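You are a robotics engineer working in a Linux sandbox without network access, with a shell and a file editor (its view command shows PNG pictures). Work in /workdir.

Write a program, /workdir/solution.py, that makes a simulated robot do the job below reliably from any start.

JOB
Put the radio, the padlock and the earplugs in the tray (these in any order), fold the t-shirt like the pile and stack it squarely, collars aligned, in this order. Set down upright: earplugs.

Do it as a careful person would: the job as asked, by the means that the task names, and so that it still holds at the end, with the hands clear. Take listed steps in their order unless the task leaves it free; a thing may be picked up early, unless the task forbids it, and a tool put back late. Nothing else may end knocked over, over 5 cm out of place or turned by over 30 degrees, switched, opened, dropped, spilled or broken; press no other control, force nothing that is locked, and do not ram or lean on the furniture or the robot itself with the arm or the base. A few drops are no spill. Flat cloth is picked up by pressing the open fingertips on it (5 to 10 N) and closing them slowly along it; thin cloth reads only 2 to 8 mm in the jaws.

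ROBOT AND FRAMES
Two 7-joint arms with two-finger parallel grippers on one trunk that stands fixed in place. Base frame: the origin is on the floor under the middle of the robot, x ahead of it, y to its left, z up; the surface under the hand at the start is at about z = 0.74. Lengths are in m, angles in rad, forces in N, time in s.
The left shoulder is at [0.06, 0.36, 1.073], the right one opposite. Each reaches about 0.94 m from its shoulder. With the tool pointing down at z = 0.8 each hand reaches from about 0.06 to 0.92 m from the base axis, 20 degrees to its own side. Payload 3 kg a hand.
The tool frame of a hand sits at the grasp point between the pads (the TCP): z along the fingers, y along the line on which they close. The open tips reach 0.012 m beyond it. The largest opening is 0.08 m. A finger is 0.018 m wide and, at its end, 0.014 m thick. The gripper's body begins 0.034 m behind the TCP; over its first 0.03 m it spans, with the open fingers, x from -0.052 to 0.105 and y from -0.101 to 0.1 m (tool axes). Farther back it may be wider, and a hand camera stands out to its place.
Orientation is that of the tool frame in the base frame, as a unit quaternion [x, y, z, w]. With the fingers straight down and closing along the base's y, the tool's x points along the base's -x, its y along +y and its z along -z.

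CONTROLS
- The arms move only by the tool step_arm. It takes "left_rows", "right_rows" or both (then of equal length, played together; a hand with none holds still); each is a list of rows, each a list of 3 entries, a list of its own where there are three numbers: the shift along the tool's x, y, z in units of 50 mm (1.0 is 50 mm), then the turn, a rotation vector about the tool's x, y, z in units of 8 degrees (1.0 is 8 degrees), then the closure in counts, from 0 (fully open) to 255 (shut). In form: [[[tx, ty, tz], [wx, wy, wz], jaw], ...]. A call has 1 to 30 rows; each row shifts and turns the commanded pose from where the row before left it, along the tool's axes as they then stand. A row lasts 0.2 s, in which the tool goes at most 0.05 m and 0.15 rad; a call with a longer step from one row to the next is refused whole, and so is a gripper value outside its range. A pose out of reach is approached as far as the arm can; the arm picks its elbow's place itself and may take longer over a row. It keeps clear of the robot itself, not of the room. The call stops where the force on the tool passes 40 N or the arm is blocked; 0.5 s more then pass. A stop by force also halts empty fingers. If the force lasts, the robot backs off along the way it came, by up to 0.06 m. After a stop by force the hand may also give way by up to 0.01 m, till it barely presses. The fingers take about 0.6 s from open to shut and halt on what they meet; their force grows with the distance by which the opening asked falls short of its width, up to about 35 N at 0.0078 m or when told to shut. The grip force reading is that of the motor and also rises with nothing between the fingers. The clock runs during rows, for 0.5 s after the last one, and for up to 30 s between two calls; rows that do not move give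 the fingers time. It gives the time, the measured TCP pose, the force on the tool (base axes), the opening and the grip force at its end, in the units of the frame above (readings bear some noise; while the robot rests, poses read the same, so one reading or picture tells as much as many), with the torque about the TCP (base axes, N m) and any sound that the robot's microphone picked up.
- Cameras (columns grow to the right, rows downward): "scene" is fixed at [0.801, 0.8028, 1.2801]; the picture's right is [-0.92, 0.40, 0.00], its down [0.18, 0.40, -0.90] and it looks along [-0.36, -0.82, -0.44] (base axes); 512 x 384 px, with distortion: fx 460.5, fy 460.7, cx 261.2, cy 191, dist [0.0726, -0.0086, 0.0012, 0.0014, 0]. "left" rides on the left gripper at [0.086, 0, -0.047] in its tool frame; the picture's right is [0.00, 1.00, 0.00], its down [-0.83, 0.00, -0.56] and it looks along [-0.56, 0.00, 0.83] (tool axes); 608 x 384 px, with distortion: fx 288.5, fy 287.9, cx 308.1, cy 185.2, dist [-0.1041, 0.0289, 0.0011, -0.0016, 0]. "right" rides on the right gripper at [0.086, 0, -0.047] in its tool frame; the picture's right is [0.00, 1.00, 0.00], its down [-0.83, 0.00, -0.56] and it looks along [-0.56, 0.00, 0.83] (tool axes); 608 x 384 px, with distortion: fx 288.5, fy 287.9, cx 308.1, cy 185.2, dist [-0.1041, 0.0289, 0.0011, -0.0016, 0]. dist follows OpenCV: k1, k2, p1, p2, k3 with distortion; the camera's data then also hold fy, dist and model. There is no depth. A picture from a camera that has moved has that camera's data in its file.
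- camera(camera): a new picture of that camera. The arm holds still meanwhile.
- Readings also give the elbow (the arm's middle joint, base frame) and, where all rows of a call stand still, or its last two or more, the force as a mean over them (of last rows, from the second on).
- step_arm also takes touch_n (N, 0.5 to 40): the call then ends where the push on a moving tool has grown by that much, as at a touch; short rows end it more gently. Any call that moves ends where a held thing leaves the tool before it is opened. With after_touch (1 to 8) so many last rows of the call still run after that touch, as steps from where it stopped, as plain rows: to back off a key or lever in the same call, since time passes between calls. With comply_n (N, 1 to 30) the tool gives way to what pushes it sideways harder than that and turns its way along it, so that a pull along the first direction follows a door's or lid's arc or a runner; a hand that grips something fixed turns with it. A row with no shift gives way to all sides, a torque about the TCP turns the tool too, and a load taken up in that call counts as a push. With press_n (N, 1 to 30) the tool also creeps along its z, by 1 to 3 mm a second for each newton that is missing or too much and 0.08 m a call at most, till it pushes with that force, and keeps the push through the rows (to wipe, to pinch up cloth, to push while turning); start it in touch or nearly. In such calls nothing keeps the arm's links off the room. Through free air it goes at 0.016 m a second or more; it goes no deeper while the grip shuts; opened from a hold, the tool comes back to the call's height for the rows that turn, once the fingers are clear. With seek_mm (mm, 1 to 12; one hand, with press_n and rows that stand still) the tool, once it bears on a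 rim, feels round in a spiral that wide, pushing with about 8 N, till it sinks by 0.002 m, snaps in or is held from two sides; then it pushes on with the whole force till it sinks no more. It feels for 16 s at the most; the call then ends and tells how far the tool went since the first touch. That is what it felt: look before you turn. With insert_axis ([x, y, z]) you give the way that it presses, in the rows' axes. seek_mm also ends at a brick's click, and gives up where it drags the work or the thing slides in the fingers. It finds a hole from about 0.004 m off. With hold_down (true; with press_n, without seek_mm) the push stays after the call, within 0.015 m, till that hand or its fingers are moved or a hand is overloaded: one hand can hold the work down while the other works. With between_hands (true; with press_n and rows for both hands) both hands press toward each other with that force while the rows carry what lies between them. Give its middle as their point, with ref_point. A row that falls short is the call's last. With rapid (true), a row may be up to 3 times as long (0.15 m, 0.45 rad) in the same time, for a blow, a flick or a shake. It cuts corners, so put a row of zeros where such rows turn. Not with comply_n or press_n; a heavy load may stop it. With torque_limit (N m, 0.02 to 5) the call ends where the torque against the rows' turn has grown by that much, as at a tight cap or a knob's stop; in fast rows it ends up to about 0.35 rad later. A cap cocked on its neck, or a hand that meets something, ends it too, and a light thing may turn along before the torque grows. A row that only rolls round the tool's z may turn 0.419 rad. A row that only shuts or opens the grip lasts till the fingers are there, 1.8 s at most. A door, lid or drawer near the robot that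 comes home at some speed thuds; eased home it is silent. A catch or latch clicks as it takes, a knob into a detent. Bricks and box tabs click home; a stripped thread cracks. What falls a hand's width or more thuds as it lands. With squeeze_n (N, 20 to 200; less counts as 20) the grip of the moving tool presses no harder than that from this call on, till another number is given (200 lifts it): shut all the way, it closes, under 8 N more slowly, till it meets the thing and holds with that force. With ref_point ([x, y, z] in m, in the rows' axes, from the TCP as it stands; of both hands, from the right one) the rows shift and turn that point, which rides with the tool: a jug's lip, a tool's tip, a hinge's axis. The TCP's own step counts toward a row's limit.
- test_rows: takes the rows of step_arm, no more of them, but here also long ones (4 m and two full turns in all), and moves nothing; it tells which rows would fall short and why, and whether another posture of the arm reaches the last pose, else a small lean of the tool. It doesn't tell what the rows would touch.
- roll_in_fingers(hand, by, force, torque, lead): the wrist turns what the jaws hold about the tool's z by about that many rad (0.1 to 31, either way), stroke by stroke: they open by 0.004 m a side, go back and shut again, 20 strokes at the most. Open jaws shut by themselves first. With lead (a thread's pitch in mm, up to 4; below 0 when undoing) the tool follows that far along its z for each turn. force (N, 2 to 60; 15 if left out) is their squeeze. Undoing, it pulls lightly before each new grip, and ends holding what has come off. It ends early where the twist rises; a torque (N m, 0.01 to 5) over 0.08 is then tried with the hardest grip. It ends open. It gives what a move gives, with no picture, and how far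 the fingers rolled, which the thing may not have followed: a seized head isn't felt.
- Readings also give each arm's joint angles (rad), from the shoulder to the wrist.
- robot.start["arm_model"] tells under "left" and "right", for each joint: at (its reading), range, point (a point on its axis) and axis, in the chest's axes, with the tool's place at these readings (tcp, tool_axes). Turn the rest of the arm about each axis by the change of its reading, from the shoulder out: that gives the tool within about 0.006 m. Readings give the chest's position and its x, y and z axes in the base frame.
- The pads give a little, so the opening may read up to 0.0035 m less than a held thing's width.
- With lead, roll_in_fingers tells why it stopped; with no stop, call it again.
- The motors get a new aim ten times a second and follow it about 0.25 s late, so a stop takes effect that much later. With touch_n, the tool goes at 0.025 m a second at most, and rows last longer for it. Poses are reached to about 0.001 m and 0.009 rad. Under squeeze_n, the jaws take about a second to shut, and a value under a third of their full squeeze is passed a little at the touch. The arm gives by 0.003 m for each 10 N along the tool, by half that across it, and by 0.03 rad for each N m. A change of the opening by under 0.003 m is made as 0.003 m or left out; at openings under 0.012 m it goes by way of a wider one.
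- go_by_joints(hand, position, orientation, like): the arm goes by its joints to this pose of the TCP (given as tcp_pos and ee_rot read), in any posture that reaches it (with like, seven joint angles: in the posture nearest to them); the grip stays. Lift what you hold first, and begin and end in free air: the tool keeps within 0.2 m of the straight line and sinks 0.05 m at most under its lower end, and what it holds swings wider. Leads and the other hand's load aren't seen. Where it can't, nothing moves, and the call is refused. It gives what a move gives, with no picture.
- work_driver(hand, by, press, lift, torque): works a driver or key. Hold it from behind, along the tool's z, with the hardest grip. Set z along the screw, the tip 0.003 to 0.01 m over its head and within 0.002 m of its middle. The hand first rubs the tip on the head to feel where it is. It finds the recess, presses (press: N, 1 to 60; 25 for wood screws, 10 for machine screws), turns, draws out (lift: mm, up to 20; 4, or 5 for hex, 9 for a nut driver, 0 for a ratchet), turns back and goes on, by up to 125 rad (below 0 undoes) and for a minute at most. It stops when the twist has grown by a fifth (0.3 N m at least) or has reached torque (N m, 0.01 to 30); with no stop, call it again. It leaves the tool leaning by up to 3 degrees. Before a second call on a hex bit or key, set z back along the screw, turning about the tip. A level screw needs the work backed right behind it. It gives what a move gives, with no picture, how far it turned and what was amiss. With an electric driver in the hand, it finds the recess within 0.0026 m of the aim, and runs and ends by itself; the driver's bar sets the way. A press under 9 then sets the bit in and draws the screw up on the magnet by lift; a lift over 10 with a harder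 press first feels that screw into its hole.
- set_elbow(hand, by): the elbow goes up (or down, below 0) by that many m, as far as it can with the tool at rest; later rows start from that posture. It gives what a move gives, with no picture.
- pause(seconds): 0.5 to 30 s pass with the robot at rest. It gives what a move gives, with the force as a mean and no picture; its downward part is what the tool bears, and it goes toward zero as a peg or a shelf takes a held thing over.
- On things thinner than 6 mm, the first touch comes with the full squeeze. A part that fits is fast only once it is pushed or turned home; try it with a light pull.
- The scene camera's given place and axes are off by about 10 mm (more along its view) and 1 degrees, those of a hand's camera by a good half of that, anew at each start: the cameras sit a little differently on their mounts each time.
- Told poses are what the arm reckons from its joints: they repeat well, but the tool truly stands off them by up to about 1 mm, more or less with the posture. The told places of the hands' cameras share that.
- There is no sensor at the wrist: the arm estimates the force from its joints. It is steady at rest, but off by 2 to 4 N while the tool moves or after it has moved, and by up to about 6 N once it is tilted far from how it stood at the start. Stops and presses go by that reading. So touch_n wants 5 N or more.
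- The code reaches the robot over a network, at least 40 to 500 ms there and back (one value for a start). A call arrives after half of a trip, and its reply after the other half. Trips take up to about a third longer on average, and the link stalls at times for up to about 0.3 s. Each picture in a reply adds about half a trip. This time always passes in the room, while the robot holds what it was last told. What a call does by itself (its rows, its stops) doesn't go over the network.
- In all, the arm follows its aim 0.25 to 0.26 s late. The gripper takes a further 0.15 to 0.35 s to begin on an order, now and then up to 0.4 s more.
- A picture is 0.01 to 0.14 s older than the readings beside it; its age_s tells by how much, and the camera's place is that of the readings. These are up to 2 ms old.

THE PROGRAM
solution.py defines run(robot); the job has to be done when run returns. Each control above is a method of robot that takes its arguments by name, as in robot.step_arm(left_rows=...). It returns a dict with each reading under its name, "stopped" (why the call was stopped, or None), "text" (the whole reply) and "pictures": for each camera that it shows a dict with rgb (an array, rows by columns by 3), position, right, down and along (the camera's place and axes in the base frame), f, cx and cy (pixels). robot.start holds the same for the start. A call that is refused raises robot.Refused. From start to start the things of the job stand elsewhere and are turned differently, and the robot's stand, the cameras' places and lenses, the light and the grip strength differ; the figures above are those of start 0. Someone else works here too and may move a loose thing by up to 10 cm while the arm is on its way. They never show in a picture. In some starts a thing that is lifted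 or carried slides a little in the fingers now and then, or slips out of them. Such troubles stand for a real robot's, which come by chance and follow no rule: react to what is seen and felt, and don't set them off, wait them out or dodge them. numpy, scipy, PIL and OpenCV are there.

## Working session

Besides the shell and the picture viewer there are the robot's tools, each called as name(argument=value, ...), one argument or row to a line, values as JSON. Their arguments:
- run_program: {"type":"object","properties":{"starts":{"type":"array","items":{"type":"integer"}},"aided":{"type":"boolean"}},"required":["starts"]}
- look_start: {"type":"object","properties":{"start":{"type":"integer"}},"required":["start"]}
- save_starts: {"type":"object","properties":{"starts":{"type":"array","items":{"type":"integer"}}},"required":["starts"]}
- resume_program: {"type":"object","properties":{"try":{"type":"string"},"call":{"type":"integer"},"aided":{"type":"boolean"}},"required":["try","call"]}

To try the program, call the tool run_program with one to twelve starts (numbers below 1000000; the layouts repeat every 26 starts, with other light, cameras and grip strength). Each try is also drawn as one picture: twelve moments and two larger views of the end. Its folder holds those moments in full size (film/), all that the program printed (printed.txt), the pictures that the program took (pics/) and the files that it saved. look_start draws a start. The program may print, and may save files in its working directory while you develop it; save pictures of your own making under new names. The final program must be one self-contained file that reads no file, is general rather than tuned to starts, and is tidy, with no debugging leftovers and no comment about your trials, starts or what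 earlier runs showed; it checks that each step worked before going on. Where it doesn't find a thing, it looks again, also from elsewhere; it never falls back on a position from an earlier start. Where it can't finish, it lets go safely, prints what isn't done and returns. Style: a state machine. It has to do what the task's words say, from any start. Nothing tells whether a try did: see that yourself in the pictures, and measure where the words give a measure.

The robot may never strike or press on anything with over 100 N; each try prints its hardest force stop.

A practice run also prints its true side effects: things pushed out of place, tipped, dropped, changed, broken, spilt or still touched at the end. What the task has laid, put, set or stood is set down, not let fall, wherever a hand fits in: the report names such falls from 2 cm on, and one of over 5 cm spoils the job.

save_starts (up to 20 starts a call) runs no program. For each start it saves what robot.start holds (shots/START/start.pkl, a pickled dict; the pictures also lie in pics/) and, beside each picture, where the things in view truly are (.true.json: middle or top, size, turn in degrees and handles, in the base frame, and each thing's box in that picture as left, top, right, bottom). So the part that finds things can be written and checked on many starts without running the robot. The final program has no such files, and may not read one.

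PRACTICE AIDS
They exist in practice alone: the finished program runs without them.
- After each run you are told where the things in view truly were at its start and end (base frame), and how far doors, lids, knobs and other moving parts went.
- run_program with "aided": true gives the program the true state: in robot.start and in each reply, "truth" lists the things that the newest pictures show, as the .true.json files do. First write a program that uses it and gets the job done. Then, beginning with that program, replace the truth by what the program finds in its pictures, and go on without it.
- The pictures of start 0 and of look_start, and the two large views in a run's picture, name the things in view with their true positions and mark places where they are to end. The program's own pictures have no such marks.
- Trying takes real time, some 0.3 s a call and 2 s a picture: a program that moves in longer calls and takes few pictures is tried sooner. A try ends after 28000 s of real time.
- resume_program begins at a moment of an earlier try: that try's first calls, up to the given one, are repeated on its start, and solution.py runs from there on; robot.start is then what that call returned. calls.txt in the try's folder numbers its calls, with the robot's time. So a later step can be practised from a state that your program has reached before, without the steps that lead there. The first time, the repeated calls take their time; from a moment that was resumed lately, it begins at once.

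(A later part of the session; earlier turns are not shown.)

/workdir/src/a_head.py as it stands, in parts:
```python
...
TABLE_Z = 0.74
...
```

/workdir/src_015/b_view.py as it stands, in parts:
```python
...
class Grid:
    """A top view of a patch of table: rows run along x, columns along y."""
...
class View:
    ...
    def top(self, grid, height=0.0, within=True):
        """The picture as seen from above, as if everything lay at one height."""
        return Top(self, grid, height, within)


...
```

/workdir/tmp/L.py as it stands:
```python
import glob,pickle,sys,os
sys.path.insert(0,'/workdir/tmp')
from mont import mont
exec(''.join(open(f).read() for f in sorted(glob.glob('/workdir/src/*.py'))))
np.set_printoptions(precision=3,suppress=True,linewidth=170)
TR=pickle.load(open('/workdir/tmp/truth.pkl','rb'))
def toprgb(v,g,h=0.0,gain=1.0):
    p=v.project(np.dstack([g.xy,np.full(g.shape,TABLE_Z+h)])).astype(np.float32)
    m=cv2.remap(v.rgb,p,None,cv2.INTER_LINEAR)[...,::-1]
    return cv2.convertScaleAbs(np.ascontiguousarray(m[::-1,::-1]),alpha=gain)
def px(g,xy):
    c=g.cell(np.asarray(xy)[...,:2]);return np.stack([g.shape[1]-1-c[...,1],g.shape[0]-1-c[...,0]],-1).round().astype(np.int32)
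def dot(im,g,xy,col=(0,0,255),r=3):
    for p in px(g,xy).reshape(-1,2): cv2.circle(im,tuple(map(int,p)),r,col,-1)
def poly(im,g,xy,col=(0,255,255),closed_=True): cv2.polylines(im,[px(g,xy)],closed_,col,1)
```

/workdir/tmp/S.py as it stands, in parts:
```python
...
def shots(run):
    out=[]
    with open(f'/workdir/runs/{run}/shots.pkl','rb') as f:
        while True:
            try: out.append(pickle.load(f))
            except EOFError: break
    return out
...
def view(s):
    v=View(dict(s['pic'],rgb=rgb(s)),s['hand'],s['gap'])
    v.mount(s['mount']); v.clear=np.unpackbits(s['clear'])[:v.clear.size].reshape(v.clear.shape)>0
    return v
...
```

View /workdir/tmp/a.png

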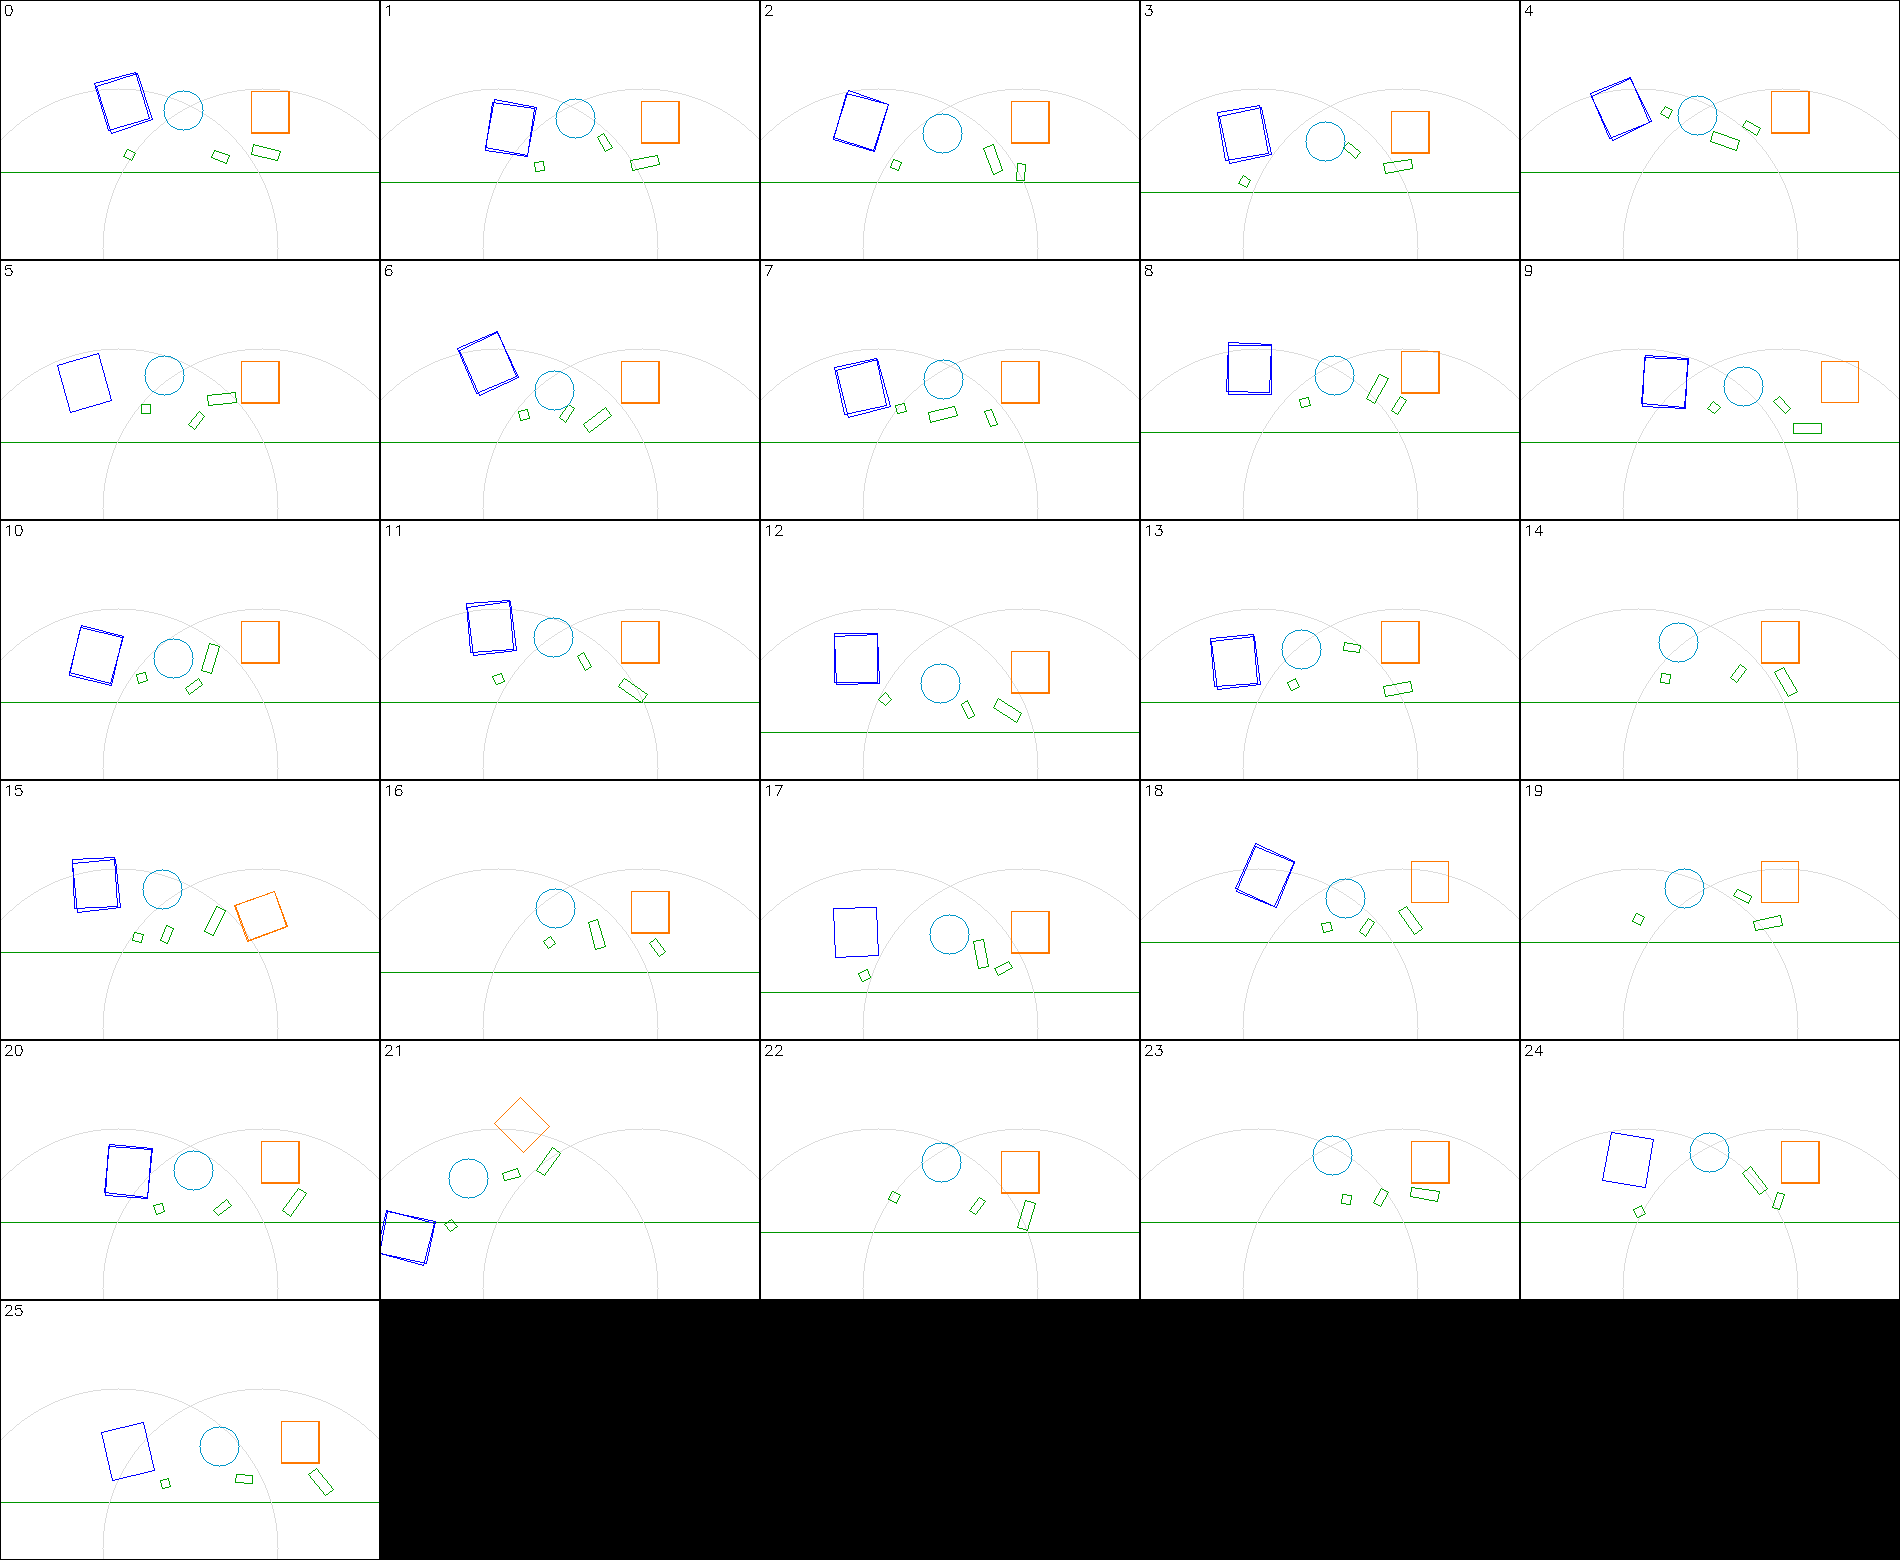

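```bash
cd /workdir; export PYTHONPATH=$PYTHONPATH:tmp; python3 - <<'EOF'
import sys,os; sys.path.insert(0,'tmp')
from S import *
best={}
for d in sorted(os.listdir('runs')):
    if os.path.exists(f'runs/{d}/shots.pkl'):
        s=int(d.split('start')[1])%26
        try:
            with open(f'runs/{d}/shots.pkl','rb') as f: x=pickle.load(f)
        except Exception: continue
        if x['state']=='survey': best[s]=d
ims=[]
for s,d in sorted(best.items()):
    S=[x for x in shots(d) if x['state']=='survey']; g=Grid((0.2,-0.2),(1.15,1.05),0.0033)
    im=np.zeros(g.shape+(3,),np.uint8); score=np.full(g.shape,9.0)
    for x in S:
        v=view(x); ok=v.top(g,0.0).seen[::-1,::-1]; dist=(np.linalg.norm(g.xy-v.position[:2],axis=-1)/(v.position[2]-TABLE_Z))[::-1,::-1]
        use=ok&(dist<score); im[use]=toprgb(v,g,0.0)[use]; score[use]=dist[use]
    cv2.putText(im,d,(3,14),0,0.5,(0,0,255),1); ims.append(im)
while len(ims)%5: ims.append(ims[0]*0)
cv2.imwrite('tmp/a.png',np.vstack([np.hstack(ims[i:i+5]) for i in range(0,len(ims),5)]))
EOF
```

```text
Traceback (most recent call last):
  File "<stdin>", line 10, in <module>
TypeError: list indices must be integers or slices, not str
```

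View /workdir/tmp/a.png

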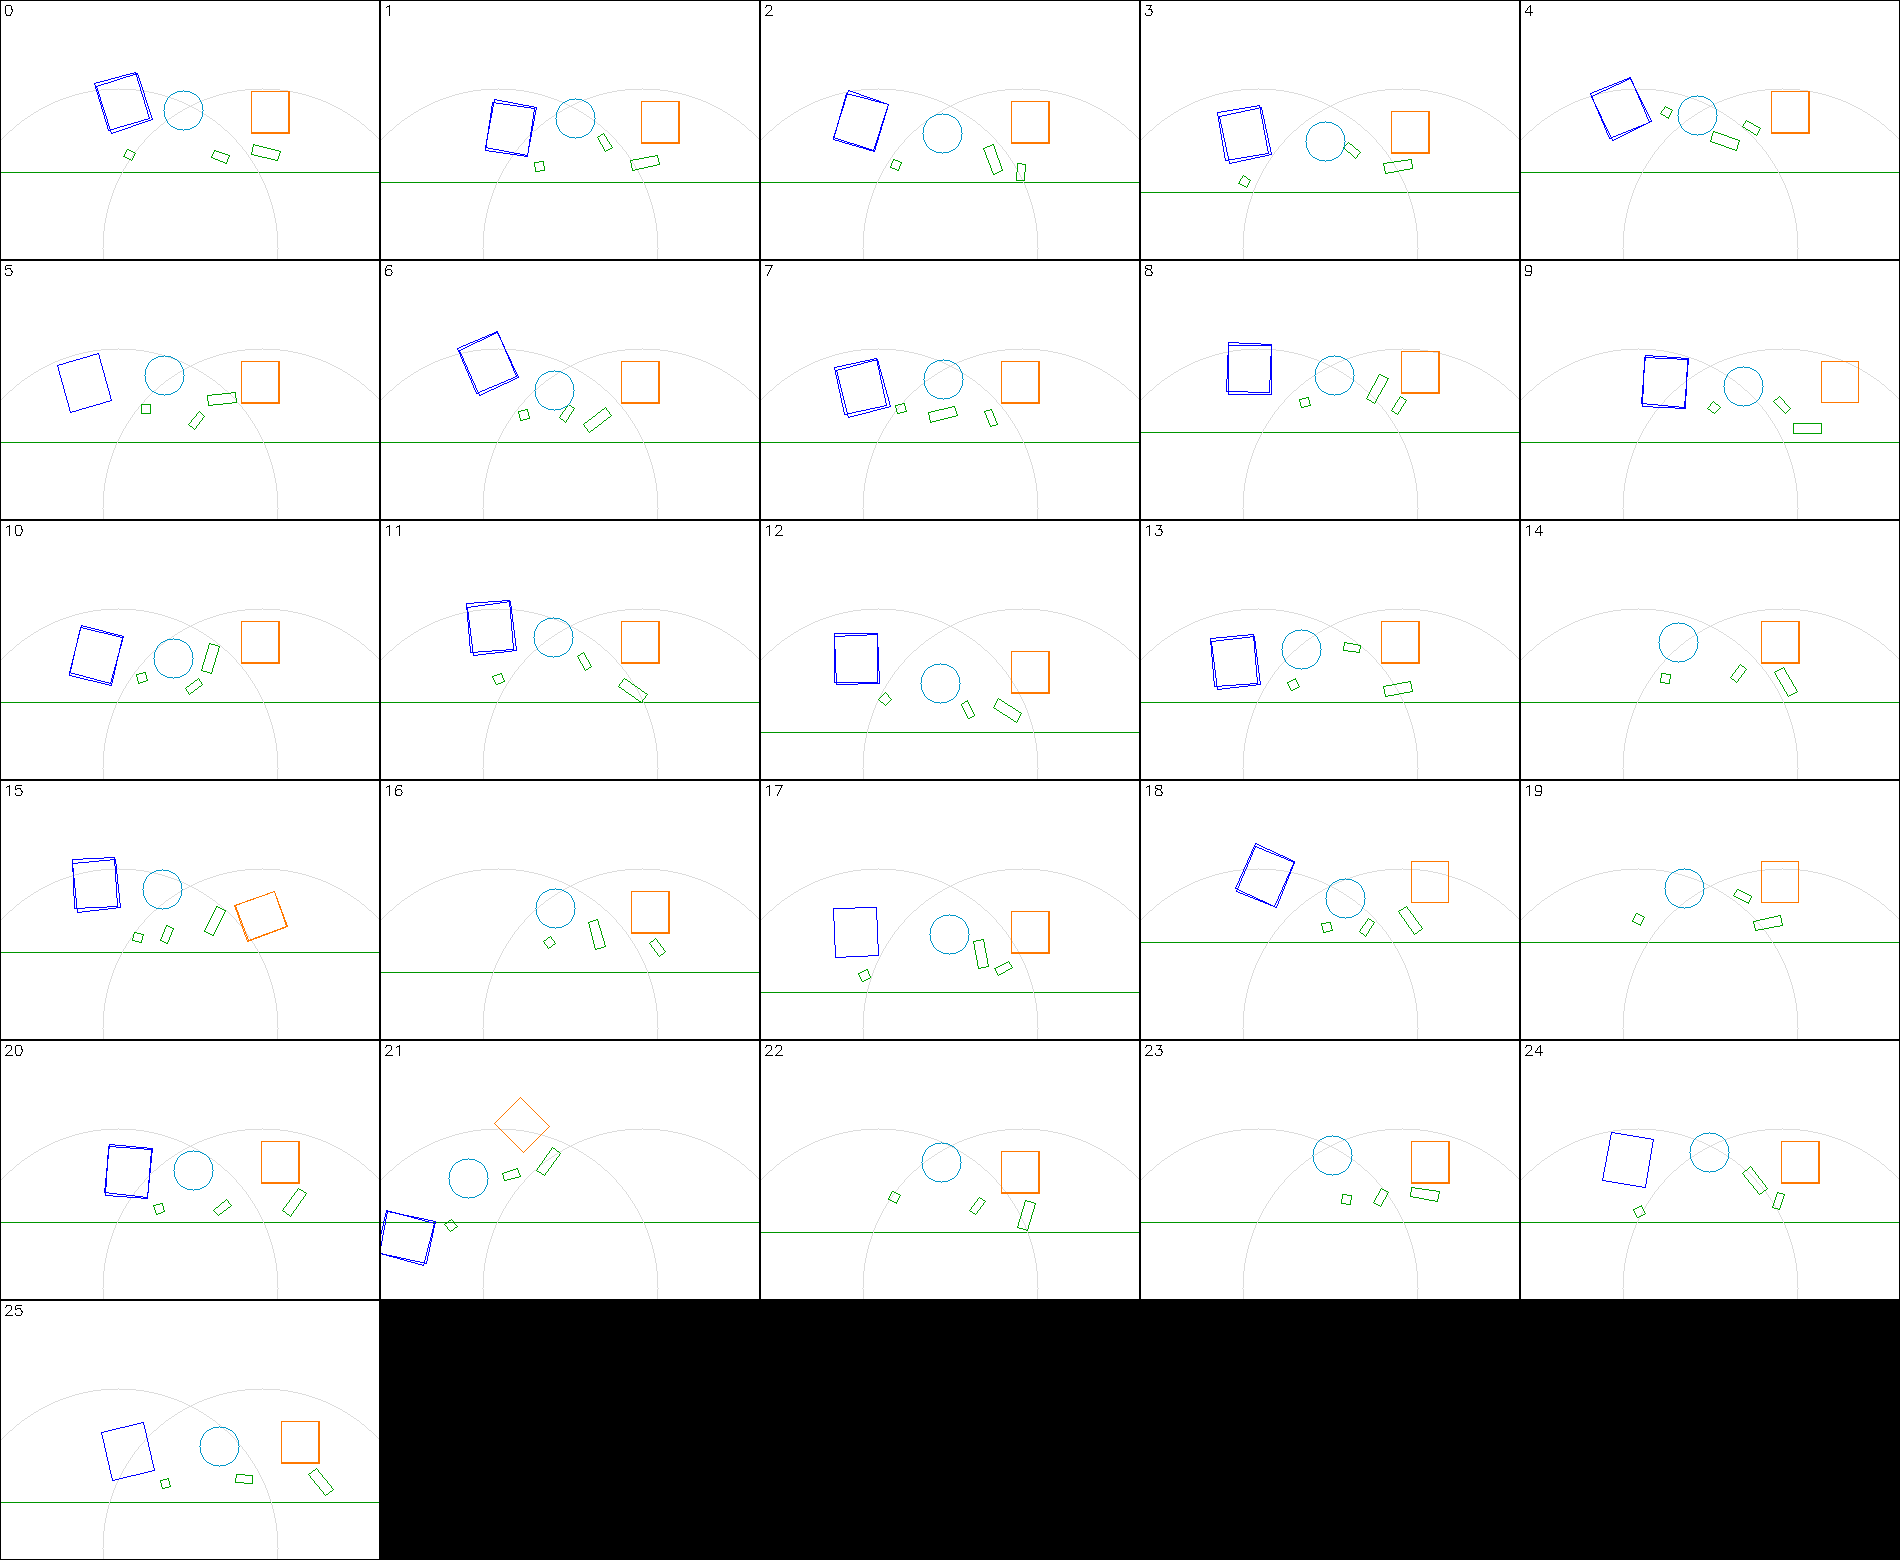

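```bash
cd /workdir; export PYTHONPATH=$PYTHONPATH:tmp; cat > tmp/Y.py <<'EOF'
import sys,os; sys.path.insert(0,'tmp')
from S import *
best={}
for d in sorted(os.listdir('runs')):
    if os.path.exists(f'runs/{d}/shots.pkl'):
        s=int(d.split('start')[1])%26
        try:
            with open(f'runs/{d}/shots.pkl','rb') as f: x=pickle.load(f)
            if x['state']=='survey': best[s]=d
        except Exception: continue
ims=[]
for s,d in sorted(best.items()):
    S=[x for x in shots(d) if x['state']=='survey']; g=Grid((0.2,-0.2),(1.15,1.05),0.0033)
    im=np.zeros(g.shape+(3,),np.uint8); score=np.full(g.shape,9.0)
    for x in S:
        v=view(x); ok=v.top(g,0.0).seen[::-1,::-1]; dist=(np.linalg.norm(g.xy-v.position[:2],axis=-1)/(v.position[2]-TABLE_Z))[::-1,::-1]
        use=ok&(dist<score); im[use]=toprgb(v,g,0.0)[use]; score[use]=dist[use]
    cv2.putText(im,d,(3,14),0,0.5,(0,0,255),1); ims.append(im)
while len(ims)%5: ims.append(ims[0]*0)
cv2.imwrite('tmp/a.png',np.vstack([np.hstack(ims[i:i+5]) for i in range(0,len(ims),5)]))
EOF
python3 tmp/Y.py
```

```text
(no output)
```

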